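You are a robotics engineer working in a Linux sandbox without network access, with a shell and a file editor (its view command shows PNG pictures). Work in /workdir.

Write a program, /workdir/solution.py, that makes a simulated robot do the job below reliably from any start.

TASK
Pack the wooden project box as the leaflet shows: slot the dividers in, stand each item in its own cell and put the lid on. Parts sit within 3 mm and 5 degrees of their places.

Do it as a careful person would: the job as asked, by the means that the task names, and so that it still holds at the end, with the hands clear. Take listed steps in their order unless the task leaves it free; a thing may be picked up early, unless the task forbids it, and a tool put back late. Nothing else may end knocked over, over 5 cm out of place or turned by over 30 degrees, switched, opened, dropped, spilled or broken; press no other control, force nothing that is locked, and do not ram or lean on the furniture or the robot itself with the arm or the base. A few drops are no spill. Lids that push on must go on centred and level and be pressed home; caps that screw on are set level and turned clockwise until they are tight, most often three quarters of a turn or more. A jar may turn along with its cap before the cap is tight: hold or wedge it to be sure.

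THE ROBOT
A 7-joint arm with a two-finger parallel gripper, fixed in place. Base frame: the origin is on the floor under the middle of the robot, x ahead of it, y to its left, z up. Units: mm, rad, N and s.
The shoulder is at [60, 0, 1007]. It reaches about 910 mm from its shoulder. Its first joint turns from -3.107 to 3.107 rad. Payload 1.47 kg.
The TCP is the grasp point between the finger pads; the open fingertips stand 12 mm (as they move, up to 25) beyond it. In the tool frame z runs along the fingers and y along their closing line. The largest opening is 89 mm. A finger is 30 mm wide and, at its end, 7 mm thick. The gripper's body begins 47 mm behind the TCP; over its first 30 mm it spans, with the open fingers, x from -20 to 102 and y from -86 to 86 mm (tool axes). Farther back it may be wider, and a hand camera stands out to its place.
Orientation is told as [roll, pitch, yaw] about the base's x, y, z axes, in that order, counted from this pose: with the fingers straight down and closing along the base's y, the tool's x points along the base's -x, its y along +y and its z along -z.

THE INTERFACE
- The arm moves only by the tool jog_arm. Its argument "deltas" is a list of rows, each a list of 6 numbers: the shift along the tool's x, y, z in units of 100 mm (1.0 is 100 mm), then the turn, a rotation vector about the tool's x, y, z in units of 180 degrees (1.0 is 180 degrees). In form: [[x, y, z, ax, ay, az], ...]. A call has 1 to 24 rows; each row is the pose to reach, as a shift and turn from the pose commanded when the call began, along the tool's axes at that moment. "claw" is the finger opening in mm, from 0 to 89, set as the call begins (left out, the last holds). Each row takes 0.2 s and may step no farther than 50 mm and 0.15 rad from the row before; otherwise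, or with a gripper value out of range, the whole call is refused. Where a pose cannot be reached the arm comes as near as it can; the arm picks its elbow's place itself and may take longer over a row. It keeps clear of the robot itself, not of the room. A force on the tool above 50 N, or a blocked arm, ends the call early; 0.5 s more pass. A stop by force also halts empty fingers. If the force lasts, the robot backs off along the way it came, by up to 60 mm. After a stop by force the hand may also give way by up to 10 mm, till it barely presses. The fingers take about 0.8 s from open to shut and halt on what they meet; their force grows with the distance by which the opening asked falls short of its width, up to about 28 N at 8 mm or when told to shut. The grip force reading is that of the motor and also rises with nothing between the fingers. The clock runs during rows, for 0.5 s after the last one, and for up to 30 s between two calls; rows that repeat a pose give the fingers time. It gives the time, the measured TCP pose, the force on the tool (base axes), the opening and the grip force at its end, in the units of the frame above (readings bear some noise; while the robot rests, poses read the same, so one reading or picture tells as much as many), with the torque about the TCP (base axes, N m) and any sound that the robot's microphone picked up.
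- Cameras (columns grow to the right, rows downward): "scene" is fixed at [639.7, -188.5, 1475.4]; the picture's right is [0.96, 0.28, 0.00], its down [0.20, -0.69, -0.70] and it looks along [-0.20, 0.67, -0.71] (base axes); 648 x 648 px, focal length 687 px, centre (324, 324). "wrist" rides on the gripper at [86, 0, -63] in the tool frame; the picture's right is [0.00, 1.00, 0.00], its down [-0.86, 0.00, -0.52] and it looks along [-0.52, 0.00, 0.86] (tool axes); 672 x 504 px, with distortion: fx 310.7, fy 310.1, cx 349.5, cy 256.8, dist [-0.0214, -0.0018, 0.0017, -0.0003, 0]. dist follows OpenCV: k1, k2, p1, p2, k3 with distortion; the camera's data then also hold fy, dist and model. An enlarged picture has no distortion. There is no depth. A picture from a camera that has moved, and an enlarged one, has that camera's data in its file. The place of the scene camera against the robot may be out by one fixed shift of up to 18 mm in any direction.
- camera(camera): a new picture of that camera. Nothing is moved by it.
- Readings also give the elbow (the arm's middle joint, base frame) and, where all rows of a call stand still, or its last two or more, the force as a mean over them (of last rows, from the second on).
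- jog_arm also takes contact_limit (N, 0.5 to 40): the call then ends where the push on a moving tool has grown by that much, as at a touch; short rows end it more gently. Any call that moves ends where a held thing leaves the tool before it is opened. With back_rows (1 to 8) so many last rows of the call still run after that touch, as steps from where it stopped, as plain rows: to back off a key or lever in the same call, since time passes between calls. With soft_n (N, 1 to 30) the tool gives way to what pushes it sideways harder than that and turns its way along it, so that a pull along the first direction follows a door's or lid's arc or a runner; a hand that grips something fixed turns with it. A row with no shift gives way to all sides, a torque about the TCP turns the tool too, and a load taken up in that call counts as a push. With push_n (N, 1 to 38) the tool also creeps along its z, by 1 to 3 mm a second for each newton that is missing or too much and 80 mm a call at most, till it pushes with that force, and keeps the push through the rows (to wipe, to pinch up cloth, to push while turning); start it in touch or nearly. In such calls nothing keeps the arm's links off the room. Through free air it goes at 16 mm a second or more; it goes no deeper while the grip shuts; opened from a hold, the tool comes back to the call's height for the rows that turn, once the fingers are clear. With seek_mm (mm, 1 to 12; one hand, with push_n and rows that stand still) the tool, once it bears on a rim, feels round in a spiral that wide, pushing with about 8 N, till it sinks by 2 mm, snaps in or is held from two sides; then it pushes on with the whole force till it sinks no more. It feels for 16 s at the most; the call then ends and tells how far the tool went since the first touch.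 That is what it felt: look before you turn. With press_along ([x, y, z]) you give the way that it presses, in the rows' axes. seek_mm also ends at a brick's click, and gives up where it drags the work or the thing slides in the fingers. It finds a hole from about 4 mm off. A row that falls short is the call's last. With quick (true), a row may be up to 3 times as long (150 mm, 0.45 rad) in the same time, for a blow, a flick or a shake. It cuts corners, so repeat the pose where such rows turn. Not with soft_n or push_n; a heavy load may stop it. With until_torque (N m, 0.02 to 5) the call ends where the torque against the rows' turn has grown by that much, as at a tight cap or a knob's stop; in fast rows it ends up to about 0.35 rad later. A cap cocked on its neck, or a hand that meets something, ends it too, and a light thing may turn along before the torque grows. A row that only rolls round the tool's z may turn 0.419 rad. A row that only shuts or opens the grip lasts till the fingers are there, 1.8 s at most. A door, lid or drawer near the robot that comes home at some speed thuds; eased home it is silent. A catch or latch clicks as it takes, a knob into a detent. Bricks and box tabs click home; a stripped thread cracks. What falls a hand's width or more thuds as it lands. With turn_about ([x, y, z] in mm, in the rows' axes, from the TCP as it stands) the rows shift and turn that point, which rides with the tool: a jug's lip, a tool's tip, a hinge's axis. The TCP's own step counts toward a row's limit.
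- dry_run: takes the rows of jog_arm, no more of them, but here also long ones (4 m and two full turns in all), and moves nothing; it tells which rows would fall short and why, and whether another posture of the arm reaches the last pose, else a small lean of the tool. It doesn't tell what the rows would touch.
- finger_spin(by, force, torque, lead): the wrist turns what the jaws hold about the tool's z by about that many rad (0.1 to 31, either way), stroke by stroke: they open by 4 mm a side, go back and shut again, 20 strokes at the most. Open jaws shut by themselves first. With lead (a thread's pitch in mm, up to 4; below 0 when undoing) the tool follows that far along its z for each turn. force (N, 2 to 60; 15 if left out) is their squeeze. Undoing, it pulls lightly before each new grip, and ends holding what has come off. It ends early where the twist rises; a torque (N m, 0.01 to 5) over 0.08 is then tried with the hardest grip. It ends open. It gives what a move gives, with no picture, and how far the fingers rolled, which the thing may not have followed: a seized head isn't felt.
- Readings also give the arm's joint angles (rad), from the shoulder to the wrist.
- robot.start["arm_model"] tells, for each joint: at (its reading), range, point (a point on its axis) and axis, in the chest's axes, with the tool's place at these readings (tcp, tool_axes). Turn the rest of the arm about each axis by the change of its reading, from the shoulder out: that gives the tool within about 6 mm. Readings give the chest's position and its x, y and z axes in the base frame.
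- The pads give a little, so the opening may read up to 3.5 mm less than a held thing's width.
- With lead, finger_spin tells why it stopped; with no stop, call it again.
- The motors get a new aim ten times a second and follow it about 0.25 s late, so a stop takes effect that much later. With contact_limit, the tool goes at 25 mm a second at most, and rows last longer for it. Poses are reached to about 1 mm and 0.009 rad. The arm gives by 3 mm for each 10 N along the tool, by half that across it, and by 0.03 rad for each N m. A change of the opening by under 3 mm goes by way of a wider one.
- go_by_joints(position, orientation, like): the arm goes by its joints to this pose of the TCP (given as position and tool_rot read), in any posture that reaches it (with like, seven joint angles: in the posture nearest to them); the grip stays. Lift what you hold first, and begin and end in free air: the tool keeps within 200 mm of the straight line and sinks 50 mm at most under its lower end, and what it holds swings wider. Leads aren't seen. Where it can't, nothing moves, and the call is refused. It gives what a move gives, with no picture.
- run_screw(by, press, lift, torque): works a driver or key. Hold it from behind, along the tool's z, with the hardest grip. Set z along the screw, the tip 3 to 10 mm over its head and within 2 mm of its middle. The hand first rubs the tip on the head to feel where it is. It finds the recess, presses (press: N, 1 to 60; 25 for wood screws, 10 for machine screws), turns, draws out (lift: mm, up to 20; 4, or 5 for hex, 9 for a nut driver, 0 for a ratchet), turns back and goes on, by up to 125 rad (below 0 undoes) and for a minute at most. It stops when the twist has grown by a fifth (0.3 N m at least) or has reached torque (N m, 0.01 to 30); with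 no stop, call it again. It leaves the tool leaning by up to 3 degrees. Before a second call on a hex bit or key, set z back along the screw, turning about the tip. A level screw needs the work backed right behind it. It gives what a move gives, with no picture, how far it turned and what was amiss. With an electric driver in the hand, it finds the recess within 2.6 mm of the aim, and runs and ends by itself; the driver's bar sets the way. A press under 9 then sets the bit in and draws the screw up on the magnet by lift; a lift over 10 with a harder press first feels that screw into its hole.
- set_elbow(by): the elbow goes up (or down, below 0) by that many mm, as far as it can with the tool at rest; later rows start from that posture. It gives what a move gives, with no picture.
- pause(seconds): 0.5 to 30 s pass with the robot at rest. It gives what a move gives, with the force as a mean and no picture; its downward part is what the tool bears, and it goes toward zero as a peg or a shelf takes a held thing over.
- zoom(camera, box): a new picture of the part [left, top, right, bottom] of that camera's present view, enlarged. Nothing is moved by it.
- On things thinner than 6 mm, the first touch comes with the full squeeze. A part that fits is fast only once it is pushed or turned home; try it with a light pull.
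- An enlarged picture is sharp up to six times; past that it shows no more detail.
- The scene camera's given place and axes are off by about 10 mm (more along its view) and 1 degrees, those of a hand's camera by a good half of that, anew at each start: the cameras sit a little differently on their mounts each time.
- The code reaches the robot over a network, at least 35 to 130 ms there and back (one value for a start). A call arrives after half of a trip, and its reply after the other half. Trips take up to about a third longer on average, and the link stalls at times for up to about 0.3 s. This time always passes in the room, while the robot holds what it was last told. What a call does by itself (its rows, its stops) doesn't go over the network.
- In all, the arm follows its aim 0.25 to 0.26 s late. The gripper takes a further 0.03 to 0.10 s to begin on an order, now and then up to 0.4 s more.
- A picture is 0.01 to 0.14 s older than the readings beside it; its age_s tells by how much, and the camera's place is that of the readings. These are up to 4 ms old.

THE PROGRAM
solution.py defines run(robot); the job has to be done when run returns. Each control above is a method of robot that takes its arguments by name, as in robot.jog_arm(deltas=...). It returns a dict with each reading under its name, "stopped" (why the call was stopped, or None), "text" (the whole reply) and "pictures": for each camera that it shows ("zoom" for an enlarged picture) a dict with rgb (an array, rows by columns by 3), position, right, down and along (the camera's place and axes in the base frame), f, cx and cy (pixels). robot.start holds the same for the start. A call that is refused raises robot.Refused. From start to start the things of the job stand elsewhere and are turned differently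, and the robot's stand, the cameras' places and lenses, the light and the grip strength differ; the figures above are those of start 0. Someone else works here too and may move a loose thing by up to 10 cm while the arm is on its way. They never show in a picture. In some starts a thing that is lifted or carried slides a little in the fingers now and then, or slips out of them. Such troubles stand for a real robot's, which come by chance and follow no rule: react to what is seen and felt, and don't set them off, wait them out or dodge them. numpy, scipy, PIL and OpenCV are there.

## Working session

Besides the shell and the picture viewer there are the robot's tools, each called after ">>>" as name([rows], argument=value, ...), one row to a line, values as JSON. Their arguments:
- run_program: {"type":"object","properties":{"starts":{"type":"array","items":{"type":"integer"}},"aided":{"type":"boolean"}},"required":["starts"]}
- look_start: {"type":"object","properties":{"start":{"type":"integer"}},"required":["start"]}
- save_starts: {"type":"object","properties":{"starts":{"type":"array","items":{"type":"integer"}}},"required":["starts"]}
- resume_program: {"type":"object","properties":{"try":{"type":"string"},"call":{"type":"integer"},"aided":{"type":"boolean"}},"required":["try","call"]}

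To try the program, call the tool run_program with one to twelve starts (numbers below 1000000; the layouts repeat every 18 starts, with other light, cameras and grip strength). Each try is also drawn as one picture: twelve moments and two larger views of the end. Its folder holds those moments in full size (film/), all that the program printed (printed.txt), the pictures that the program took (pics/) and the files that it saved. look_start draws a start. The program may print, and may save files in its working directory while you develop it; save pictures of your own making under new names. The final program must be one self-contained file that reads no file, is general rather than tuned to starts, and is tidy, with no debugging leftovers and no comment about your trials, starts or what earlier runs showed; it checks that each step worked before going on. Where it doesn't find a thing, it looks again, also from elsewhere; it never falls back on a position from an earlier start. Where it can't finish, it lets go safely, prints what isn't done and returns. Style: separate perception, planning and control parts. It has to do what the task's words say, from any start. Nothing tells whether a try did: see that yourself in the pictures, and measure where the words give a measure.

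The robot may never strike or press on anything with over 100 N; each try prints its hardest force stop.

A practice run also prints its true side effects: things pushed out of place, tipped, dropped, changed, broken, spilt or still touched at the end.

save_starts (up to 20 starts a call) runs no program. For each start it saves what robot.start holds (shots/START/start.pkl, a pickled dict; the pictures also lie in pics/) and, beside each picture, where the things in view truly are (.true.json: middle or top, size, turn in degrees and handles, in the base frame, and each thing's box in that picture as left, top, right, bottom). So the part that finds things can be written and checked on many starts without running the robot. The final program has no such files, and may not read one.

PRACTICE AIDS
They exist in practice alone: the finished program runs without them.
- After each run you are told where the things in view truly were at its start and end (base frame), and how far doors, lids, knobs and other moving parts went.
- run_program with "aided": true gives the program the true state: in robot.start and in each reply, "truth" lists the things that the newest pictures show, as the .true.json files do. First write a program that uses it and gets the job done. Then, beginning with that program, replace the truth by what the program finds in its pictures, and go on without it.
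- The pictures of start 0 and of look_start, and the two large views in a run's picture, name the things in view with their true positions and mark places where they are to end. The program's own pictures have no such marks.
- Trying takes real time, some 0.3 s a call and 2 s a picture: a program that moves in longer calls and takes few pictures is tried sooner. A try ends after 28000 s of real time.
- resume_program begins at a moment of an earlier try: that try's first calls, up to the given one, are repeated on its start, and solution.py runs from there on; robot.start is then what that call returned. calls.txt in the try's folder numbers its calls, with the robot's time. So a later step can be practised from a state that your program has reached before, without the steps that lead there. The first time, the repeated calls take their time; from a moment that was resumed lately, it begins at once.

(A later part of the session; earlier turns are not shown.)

```bash
cd /workdir && wc -l src/* && cat build.py ed.py && cat src/50_job.py
```

```text
   132 src/00_head.py
   371 src/10_shapes.py
   649 src/20_see.py
   434 src/30_plan.py
   108 src/40_arm.py
   513 src/50_job.py
  2207 total
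import glob,sys
src=''.join(open(f).read() for f in sorted(glob.glob('/workdir/src/*.py')))
if sys.argv[1:]==['final']: src=''.join(l for l in src.splitlines(True) if not l.rstrip().endswith('#D'))
else: src=src+''.join(open(f).read() for f in sys.argv[1:])+'\n'+open('/workdir/devhead.py').read()+open('/workdir/devtail.py').read()
compile(src,'solution.py','exec'); open('/workdir/solution.py','w').write(src); print(len(src.splitlines()),'lines')
def sub(f,a,b):
    f='/workdir/src/'+{'h':'00_head','s':'10_shapes','v':'20_see','p':'30_plan','a':'40_arm','j':'50_job'}[f]+'.py'
    s=open(f).read(); assert s.count(a)==1,(f,a,s.count(a)); open(f,'w').write(s.replace(a,b))
def span(f,a,z,b):
    f='/workdir/src/'+{'h':'00_head','s':'10_shapes','v':'20_see','p':'30_plan','a':'40_arm','j':'50_job'}[f]+'.py'
    s=open(f).read(); assert s.count(a)==1,(f,a,s.count(a)); i=s.index(a); j=s.index(z,i+1) if z else len(s); open(f,'w').write(s[:i]+b+s[j:])

# ----------------------------------------------------------------------------------------
# Control: moving about and looking
# ----------------------------------------------------------------------------------------

BENCH_HEIGHTS = (750, 710, 790)


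def surroundings(thing, margin):
    """Points that frame a thing with a margin."""
    return (thinned(thing.skin, 60)[:, None] + margin * np.r_[np.eye(3), -np.eye(3)]).reshape(-1, 3)


class Explorer:
    """Takes the hand, with what it holds, safely about, and finds things with its camera."""

    def __init__(self, robot):
        self.arm, self.scene = Arm(robot), Scene()
        self.plan = Planner(Kinematics(robot.start), self.scene)
        self.held, self.hold, self.held_width = None, None, None

    @property
    def carried(self):
        return Thing(PARTS[self.held][0], self.arm.pose @ self.hold)

    def check_hold(self):
        if self.held:
            self.scene.things[self.held] = self.carried
            if self.arm.opening < self.held_width / 2:
                self.scene.things[self.held] = self.scene.rested(self.carried)
                self.held = None
                raise Dropped("it slipped out of the fingers")

    def travel(self, goal, opening=None):
        """Goes to the goal, clear of everything known, with whatever the hand holds."""
        arm = self.arm
        points = np.vstack([hand_shape(round(width), True).skin[::2]
                            for width in (arm.opening, opening or arm.opening)])
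        if self.held:
            points = np.vstack([points, to_world(self.hold, PARTS[self.held][0].skin)])
        poses, start = [], arm.aim
        for stop in self.plan.route(start, goal, points, self.scene.others(self.held)):
            if sum(gap(start, stop)) > 1e-3:
                poses += self.plan.between(start, stop, eased(*self.plan.extent(start, stop)))
            start = stop
        options = {} if opening is None else {"claw": float(opening)}
        arrived = arm.follow(poses + [goal], **options)
        self.check_hold()
        if not arrived:
            raise Trouble("the arm was stopped on its way")

    def unfold(self, azimuth):
        """Brings the hand, by the joints, high over the table's edge, with the elbow up."""
        pose = self.plan.rest_pose(azimuth)
        self.arm.go_by_joints(pose, self.plan.arm.solve([pose])[0][0])

    def keep_posture(self):
        """Unfolds the arm anew if its elbow has wandered or its aim is in doubt."""
        if not self.held and (self.arm.lost_track or abs(self.arm.joints[2]) > 0.9):
            azimuth = self.plan.arm.azimuth(self.arm.pose[:3, 3])
            self.travel(self.plan.rest_pose(azimuth))
            self.unfold(azimuth)
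            LOG("posture")  #D

    def look(self, target, distance, heading, slant=ANY, framing=None):
        """A list with the view of the target from there, or empty if the arm can't get there."""
        pose = self.plan.viewpoint(target, distance, heading, slant)
        if pose is None:
            return []
        try:
            self.travel(pose, None if self.held else 89)
        except Trouble:
            if self.held:
                raise
            self.keep_posture()
            return []
        return [self.arm.picture("wrist", framing)]

    def look_round(self, target, distance, slants, framing=None):
        """Views of the target from several sides, with little turning of the wrist."""
        kinematics = self.plan.arm
        heading = kinematics.azimuth(target) + np.clip(kinematics.twist(self.arm.aim), -1.6, 1.6)
        return [view for slant in slants
                for view in self.look(target, distance, heading, slant, framing)]

    def look_widely(self, target):
        """Three views of the neighbourhood of the target."""
        azimuth = self.plan.arm.azimuth(target)
        return self.look_round(target, 290, [0.3 * level(azimuth + side) for side in (1.3, np.pi, -1.3)])

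    def overview(self, spread=1.0, slant=0.0):
        """Views that cover the board."""
        box, views = self.scene["box"].pose, []
        for x, y in ((290, 70), (260, -110), (0, -110), (-290, -130), (-290, 30)):
            views += self.look(to_world(box, (spread * x, y, 0)), 390, bearing(box[:, 1]),
                               slant * box[:3, 0])
        return views

    def facing_robot(self, box):
        """The box with its front toward the robot."""
        away = box.pose[:3, 1] @ self.plan.outward(box.middle) > 0
        return box if away else Thing(BOX, box.pose @ frame(rotation=turn(np.pi * EZ)))

    def first_views(self):
        """The fixed camera's view, then the hand's all round the robot's front."""
        yield self.arm.picture("scene")
        for azimuth in (0, 0.8, 1.6, -0.8, -1.6):
            self.unfold(azimuth)
            spot = self.plan.arm.shoulder * (1, 1, 0) + 600 * level(azimuth) + BENCH_HEIGHTS[0] * EZ
            yield self.arm.picture("scene")
            yield from self.look(spot, 480, azimuth, -0.3 * level(azimuth))

    def spot_box(self):
        """The box's rough pose."""
        for view in self.first_views():
            eye, along = view.eye, view.pose[:3, 2]
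            for height in BENCH_HEIGHTS:
                centre = eye + along * (height + BOX.middle[2] - eye[2]) / along[2]
                score, box = find_flat(BOX, [view], centre, 400)[0]
                if score > 0.55:
                    return self.facing_robot(box)
        raise Trouble("the box was not found")

    def survey(self):
        """Finds the box, calibrates the hand's camera on it and finds all the other things."""
        scene, camera = self.scene, self.arm.cameras["wrist"]
        box = self.spot_box()
        self.unfold(self.plan.arm.azimuth(box.middle))
        scene.things["box"] = box
        wide = self.overview()
        nearest = min(wide, key=lambda view: np.linalg.norm(view.eye - box.middle))
        box = self.facing_robot(find_flat(BOX, [nearest], box.middle, 110)[0][1])
        scene.things["box"], _ = calibrate(camera, wide, box)
        scene.balance(camera, wide)
        scene.find_furniture(wide)
        box, close = scene["box"], []
        self.keep_posture()
        for turned, distance, slant in ((1, 250, 0.55), (1, 230, 0), (0, 220, 0), (0, 270, 0.4),
                                        (-1, 230, 0), (-1, 250, 0.55)):
            heading = bearing(box.pose[:, 1]) + turned * QUARTER
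            close += self.look(box.middle + 15 * EZ, distance, heading, slant * level(heading),
                               surroundings(box, 15))
        scene.things["box"], share = calibrate(camera, wide + close, box)
        LOG("box", scene["box"].pose[:3, 3], np.degrees(bearing(scene["box"].pose[:, 0])), share, camera.error * [1, 1, 1, 100, 100, 100], len(wide), len(close))  #D
        if share < 0.6:
            raise Trouble("the box could not be measured")
        scene.find_furniture(wide)
        scene.find_rack(wide)
        for name in reversed(PARTS):
            if name not in scene.things:
                scene.find(name, wide)

    def measure_box(self):
        """Finds the box anew, near where it was; returns the views."""
        scene = self.scene
        views = self.look_widely(scene["box"].middle)
        if views:
            scene.move_box(self.facing_robot(find_flat(BOX, views, scene["box"].middle, 110)[0][1]))
            box, share = fit(scene["box"], views, ON_THE_LEVEL, blockers=scene.blockers("box"))
            LOG("box again", WHERE(scene, box), box.pose[:3, 3], share)  #D
            if share > 0.45:
                scene.move_box(box)
                return views
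        raise Trouble("the box was not found again")

    def watch_box(self):
        """Follows small shifts of the box from where the hand is; after large ones, looks round."""
        box = self.scene["box"]
        view = self.arm.picture("wrist", surroundings(box, 12))
        seen, share = fit(box, [view], ON_THE_LEVEL, (3, 2, 1, 0.7), self.scene.blockers("box"))
        LOG("watch", WHERE(self.scene, seen), share)  #D
        if share > 0.6 and np.linalg.norm(seen.skin - box.skin, axis=1).max() < 3:
            self.scene.move_box(Thing(BOX, blend(box.pose, seen.pose, 0.7)))
        else:
            self.measure_box()

    def confirm(self, name, views, span=12):
        """Measures a part anew; tells whether it is about where it was thought to be."""
        scene = self.scene
        score, thing = scene.refine(name, scene[name], views, span) if views else (0, None)
        LOG("confirm", name, len(views), score, thing and WHERE(scene, thing))  #D
        in_place = bool(score) and scene.in_place(name, thing)
        if score < (0.75 * SURE if in_place and thing.shape.is_round else SURE):
            return False
        seated = in_place and thing.shape in SLATS
        scene.things[name] = Thing(thing.shape, scene.place_of(name)) if seated else thing
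        return True

    def glance(self, name):
        """Confirms a part from where the hand is."""
        return self.confirm(name, [self.arm.picture("wrist", surroundings(self.scene[name], 22))])

    def inspect(self, name):
        """Confirms a part from two sides, or from more if it leans."""
        thing = self.scene[name]
        side = self.plan.arm.azimuth(thing.middle) + QUARTER
        if thing.shape in SLATS:
            side = bearing(thing.pose[:, 0]) + QUARTER
        elif abs(thing.pose[2, 2]) < 0.9:
            side = bearing(thing.pose[:, 2])
        sides = (0, np.pi) if lean(thing.pose) < 0.1 else (0, QUARTER, np.pi)
        return self.confirm(name, self.look_round(
            thing.middle, 170 + 0.7 * thing.shape.radius,
            [0.38 * level(side + more) for more in sides], surroundings(thing, 22)))

    def search_for(self, name):
        """Looks round where a part was last, then everywhere; also notes what else has moved."""
        scene = self.scene
        searches = [functools.partial(self.overview, *way) for way in ((1, 0), (0.6, 0.2), (1.3, -0.2))]
        searches.insert(1, functools.partial(self.look_widely, scene["box"].middle))
        if name in scene.things:
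            searches.insert(0, functools.partial(self.look_widely, scene[name].middle))
        for look in searches:
            self.keep_posture()
            views = look()
            scene.things.pop(name, None)
            scene.take_stock(views)
            DUMP(self)  #D
            if scene.find(name, views) and self.inspect(name):
                return
        scene.things.pop(name, None)
        raise Trouble("it was not found")

    def locate(self, name):
        if name not in self.scene.things or not self.inspect(name):
            self.search_for(name)


# ----------------------------------------------------------------------------------------
# Control: the steps of the job
# ----------------------------------------------------------------------------------------

# Where a part that catches is tried next: along it and across it.
NUDGES = ((0, 0), (1.2, 0), (-1.2, 0), (0, 1.4), (0, -1.4), (2.6, 0), (-2.6, 0), (4, 0), (-4, 0))


class Packer(Explorer):
    def __init__(self, robot):
        super().__init__(robot)
        self.homes, self.hold_as_seen = {}, None

    def pick(self, move):
        """Takes a part up."""
        arm, scene, name, grip = self.arm, self.scene, move.name, move.grip
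        thing, tool, out = scene[name], move.pick.tool, way_out(move.pick.tool)
        LOG("move", name, "w", grip.width, "tilt", np.degrees(np.arccos(min(1, -tool[2, 2]))), np.degrees(np.arccos(min(1, -move.place.tool[2, 2]))), "cost", move.cost, "to", WHERE(scene, Thing(thing.shape, move.target)))  #D
        self.travel(shifted(tool, HOVER * out), move.pick.opening)
        if lean(thing.pose) < 0.02 and not scene.in_box(thing.middle):
            if not self.glance(name) or np.linalg.norm(scene[name].middle - thing.middle) > 4:
                raise Trouble("it is not where it was")
            if scene[name].stands:
                thing, tool = scene[name], shifted(tool, scene[name].middle - thing.middle)
            scene.things[name] = thing
        self.plan.failed_tools.append(tool)
        arm.glide(shifted(tool, 35 * out))
        if not arm.feel(tool, 5) and gap(arm.pose, tool)[0] > 2.5:
            raise Trouble("the fingers met something")
        if grip.width == DIVIDER_HEIGHT:
            arm.feel(shifted(tool, -2 * out), 2.5, 1)
        if grip.scoop is not None:
            arm.follow(straight(arm.aim, shifted(tool, SCOOP_LIFT * EZ), 3))
        arm.fingers(0)
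        self.held, self.held_width, self.hold_as_seen = name, min(arm.opening, grip.width), None
        self.hold = between_pads(thing.shape, inverse(arm.pose) @ thing.pose)
        if grip.scoop is not None:
            self.hold = inverse(grip.tool)
        if grip.width == 2 * DIVIDER_HALF and lean(thing.pose) > 0.1:
            arm.follow(straight(arm.aim, shifted(arm.aim, 12 * EZ), 2))
        LOG("grip", name, arm.opening, grip.width)  #D
        if not max(grip.width - 6, 1) < arm.opening < grip.width + 3:
            self.held = None
            arm.fingers(move.pick.opening)
            raise Trouble("the fingers did not close on it")
        self.plan.failed_tools.pop()
        self.review_hold()
        arm.glide(shifted(arm.aim, HOVER * EZ))
        self.check_hold()

    def review_hold(self):
        """Looks whether the lid, if that is held, has turned or slid in the fingers."""
        if self.held != "lid":
            return
        arm, lid = self.arm, self.carried
        score, seen = fit_in_hand(lid, [arm.picture("wrist", surroundings(lid, 18))], arm.pose)
        seen, before = inverse(arm.pose) @ seen.pose, self.hold_as_seen
        slide = seen @ inverse(self.hold if before is None else before)
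        skin = to_world(self.hold, LID.skin)
        moved = np.linalg.norm(to_world(slide, skin) - skin, axis=1).max()
        LOG("hold", self.held, score, "moved", moved, (slide @ self.hold - self.hold)[:3, 3], np.degrees(turn_vector(slide[:3, :3])))  #D
        if moved > (5 if before is None else 2.5) and score > 0.25:
            self.hold, self.hold_as_seen = slide @ self.hold, seen
        elif before is None:
            self.hold_as_seen = seen

    def tool_for(self, move):
        """The tool's pose, near the planned one, that puts the part as it is held at its target."""
        wanted, target = move.place.tool @ self.hold, move.target
        if PARTS[self.held][0].is_round:
            rotation = turn_between(wanted[:3, 2], target[:3, 2]) @ wanted[:3, :3]
        else:
            rotation = max(((target @ spin)[:3, :3] for spin in spins_of(PARTS[self.held][0])),
                           key=lambda turned: turned[:, 0] @ wanted[:3, 0])
        return frame(target[:3, 3], rotation) @ inverse(self.hold)

    def stand(self, tool):
        """Lowers the held part till it touches; tells whether that was about the tool's pose."""
        arm = self.arm
        if arm.feel(shifted(tool, 5 * EZ), 4):
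            arm.feel(shifted(tool, -8 * EZ), 2.5, 1.3)
        self.check_hold()
        LOG("stand", (arm.pose - tool)[:3, 3])  #D
        if arm.pose[2, 3] > tool[2, 3] + 18:
            return False
        arm.settle(tool)
        return True

    def work_home(self, tool):
        """Lowers the held part into its seat, wiggling it where it catches, and presses it home.

        Tells whether to let go. A divider that sticks in its grooves is let go, to be taken anew.
        """
        arm, is_lid = self.arm, self.held == "lid"
        along, across = (tool @ self.hold)[:3, :2].T
        if is_lid:
            arm.glide(shifted(tool, 25 * EZ))
        home, caught_at = tool, np.inf
        for _ in range(2 * len(NUDGES)):
            arm.feel(shifted(home, -10 * EZ), 4, 2)
            self.check_hold()
            left = arm.pose[2, 3] - tool[2, 3]
            LOG("work", to_local(tool, arm.pose[:3, 3]), left)  #D
            if left < (LID_LIP / 2 if is_lid else 13):
                pressed = not arm.feel(shifted(home, -24 * EZ), 14 if is_lid else 8, 1.2)
                LOG("pressed", pressed, to_local(tool, arm.pose[:3, 3]), arm.force)  #D
                return pressed
            if left < caught_at - 4:
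                centre, caught_at, nudges = home, left, list(NUDGES)
            if not nudges:
                break
            x, y = nudges.pop(0)
            home = shifted(centre, x * along + y * across)
            resting = shifted(home, (left - 1.5) * EZ)
            arm.follow([shifted(resting, level(angle)) for angle in np.linspace(0, 2 * np.pi, 9)]
                       + [resting])
        return not is_lid and left < BOX_RIM - BOX_FLOOR - 10

    def set_down(self, move):
        """Puts the held part at its target and lets go; tells whether it would go there."""
        arm, scene = self.arm, self.scene
        self.travel(shifted(self.tool_for(move), HOVER * EZ))
        if scene.in_box(move.target[:3, 3]):
            in_box = inverse(scene["box"].pose) @ move.place.tool
            self.watch_box()
            move.place.tool = scene["box"].pose @ in_box
        self.review_hold()
        tool = self.tool_for(move)
        if np.greater(gap(arm.aim, shifted(tool, HOVER * EZ)), (0.2, 0.002)).any():
            self.travel(shifted(tool, HOVER * EZ))
        has_seat = not PARTS[move.name][0].is_round and lean(move.target) < 0.1
        if self.work_home(tool) if has_seat else self.stand(tool):
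            self.let_go(move.place.opening)
            scene.things[move.name] = Thing(PARTS[move.name][0], move.target)
            return True
        arm.glide(shifted(arm.aim, (tool[2, 3] + HOVER - arm.aim[2, 3]) * EZ))
        self.check_hold()
        return False

    def let_go(self, opening):
        arm = self.arm
        self.held = None
        arm.fingers(opening)
        arm.glide(shifted(arm.aim, HOVER * way_out(arm.aim)))

    def drag(self, move):
        """Pulls a part along under the shut fingertips."""
        arm = self.arm
        LOG("move drag", move.name, to_local(self.scene["box"].pose, move.tool[:3, 3]), move.shift @ self.scene["box"].pose[:3, :3])  #D
        self.plan.failed_tools.append(move.tool)
        self.travel(shifted(move.tool, HOVER * EZ), 0)
        arm.glide(shifted(move.tool, 20 * EZ))
        if arm.feel(shifted(move.tool, -15 * EZ), 2.5, 2):
            raise Trouble("the fingertips did not meet it")
        arm.wipe(move.shift, 4)
        arm.glide(shifted(arm.aim, HOVER * EZ))
        thing = self.scene[move.name]
        self.scene.things[move.name] = Thing(thing.shape, shifted(thing.pose, move.shift))

    def carry(self, move):
        """Carries a part to its target; where it does not go in, it is put aside."""
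        self.pick(move)
        if not (self.set_down(move) or self.set_down(move)):
            self.plan.failed_tools.append(move.place.tool)
            self.set_down(self.plan.way_back(move, self.homes.get(move.name, move.target)))
            raise Blocked("it met something on the way down")

    def make(self, move):
        """Makes a move and sees where it has left the part."""
        scene, name = self.scene, move.name
        self.keep_posture()
        if isinstance(move, Drag):
            self.drag(move)
        else:
            self.carry(move)
        if not (scene[name].stands and self.glance(name) and scene.packed(name)):
            self.locate(name)

    def withdraw(self):
        """Sets down what the hand still holds and raises the hand clear of the things."""
        arm, floor = self.arm, self.scene["box"].pose[2, 3]
        if self.held:
            arm.feel(shifted(arm.aim, (floor - arm.aim[2, 3]) * EZ), 3)
            self.scene.things[self.held] = self.carried
            self.let_go(arm.opening + 8)
        if arm.aim[2, 3] < floor + 130:
            out = way_out(arm.aim)
            arm.glide(shifted(arm.aim, (floor + 140 - arm.aim[2, 3]) * out / out[2]))

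    def pack(self, name):
        """Moves a part, by as many moves as it takes, till it is seen in its place."""
        scene = self.scene
        self.plan.failed_tools.clear()
        if name not in scene.things or not scene[name].stands:
            self.locate(name)
        for _ in range(10):
            DUMP(self)  #D
            if scene.packed(name):
                return
            move = self.plan.next_move(name)
            if move is None:
                raise Trouble("the hand cannot get at it")
            try:
                self.make(move)
            except Trouble as trouble:
                print(f"{move.name}: {trouble}")
                LOG("TROUBLE", move.name, trouble)  #D
                self.recover(move.name, trouble)
        if not scene.packed(name):
            raise Trouble("it could not be put in its place")

    def recover(self, name, trouble):
        """Clears the hand away after a trouble and sees how things lie."""
        self.withdraw()
        self.keep_posture()
        if isinstance(trouble, Blocked):
            self.scene.take_stock(self.overview())
            self.check_contents()
        if isinstance(trouble, Dropped):
            self.search_for(name)
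        else:
            self.locate(name)

    def check_contents(self):
        """Measures the box and each item in it once more."""
        scene, views = self.scene, self.measure_box()
        for name in ITEMS:
            if name in scene.things and scene.in_box(scene[name].middle):
                if not (self.confirm(name, views, 6) and scene.packed(name)):
                    self.locate(name)

    def undone(self):
        return [name for name in PARTS if "box" not in self.scene.things or not self.scene.packed(name)]

    def pack_all(self):
        """Takes the leaflet's steps in order. A part that fails waits for the rest of its step."""
        self.survey()
        self.homes = {name: thing.pose for name, thing in self.scene.things.items()}
        failures = dict.fromkeys(PARTS, 0)
        for _ in range(2 * len(PARTS)):
            if self.undone() == ["lid"]:
                self.check_contents()
            if not self.undone():
                break
            name = min(self.undone(), key=lambda part: (STEP_OF[part], failures[part]))
            if failures[name] == 3:
                raise Trouble(f"the {name} could not be packed")
            try:
                if failures[name]:
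                    self.search_for(name)
                self.pack(name)
            except Trouble as trouble:
                print(f"{name}: {trouble}")
                LOG("TROUBLE!", name, trouble)  #D
                failures[name] += 1
                self.withdraw()

    def finish(self):
        """Leaves the hand empty and well clear."""
        if "box" in self.scene.things:
            self.withdraw()
            self.travel(self.plan.rest_pose(self.plan.arm.azimuth(self.arm.pose[:3, 3])))


def between_pads(shape, hold):
    """A pose in the tool frame as the closing pads leave it: centred and square to them."""
    rotation = hold[:3, :3]
    if shape in SLATS or abs(rotation[1, 2]) > 0.9:
        across = max(np.r_[rotation.T, -rotation.T], key=lambda axis: axis[1])
        squared = turn_between(across, EY)
    else:
        squared = turn_between(rotation[:, 2], unit(rotation[:, 2] * (1, 0, 1)))
    return centred(shape, to_world(hold, shape.middle) * (1, 0, 1), squared @ rotation).pose


def run(robot):
    packer = Packer(robot)
    for stage in (packer.pack_all, packer.finish):
        try:
            stage()
        except (Trouble, robot.Refused) as trouble:
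            print("Stopped:", trouble)
    DUMP(packer)  #D
    undone = packer.undone()
    print("Not done: " + ", ".join(undone) if undone else "The box is packed and its lid is on.")
```

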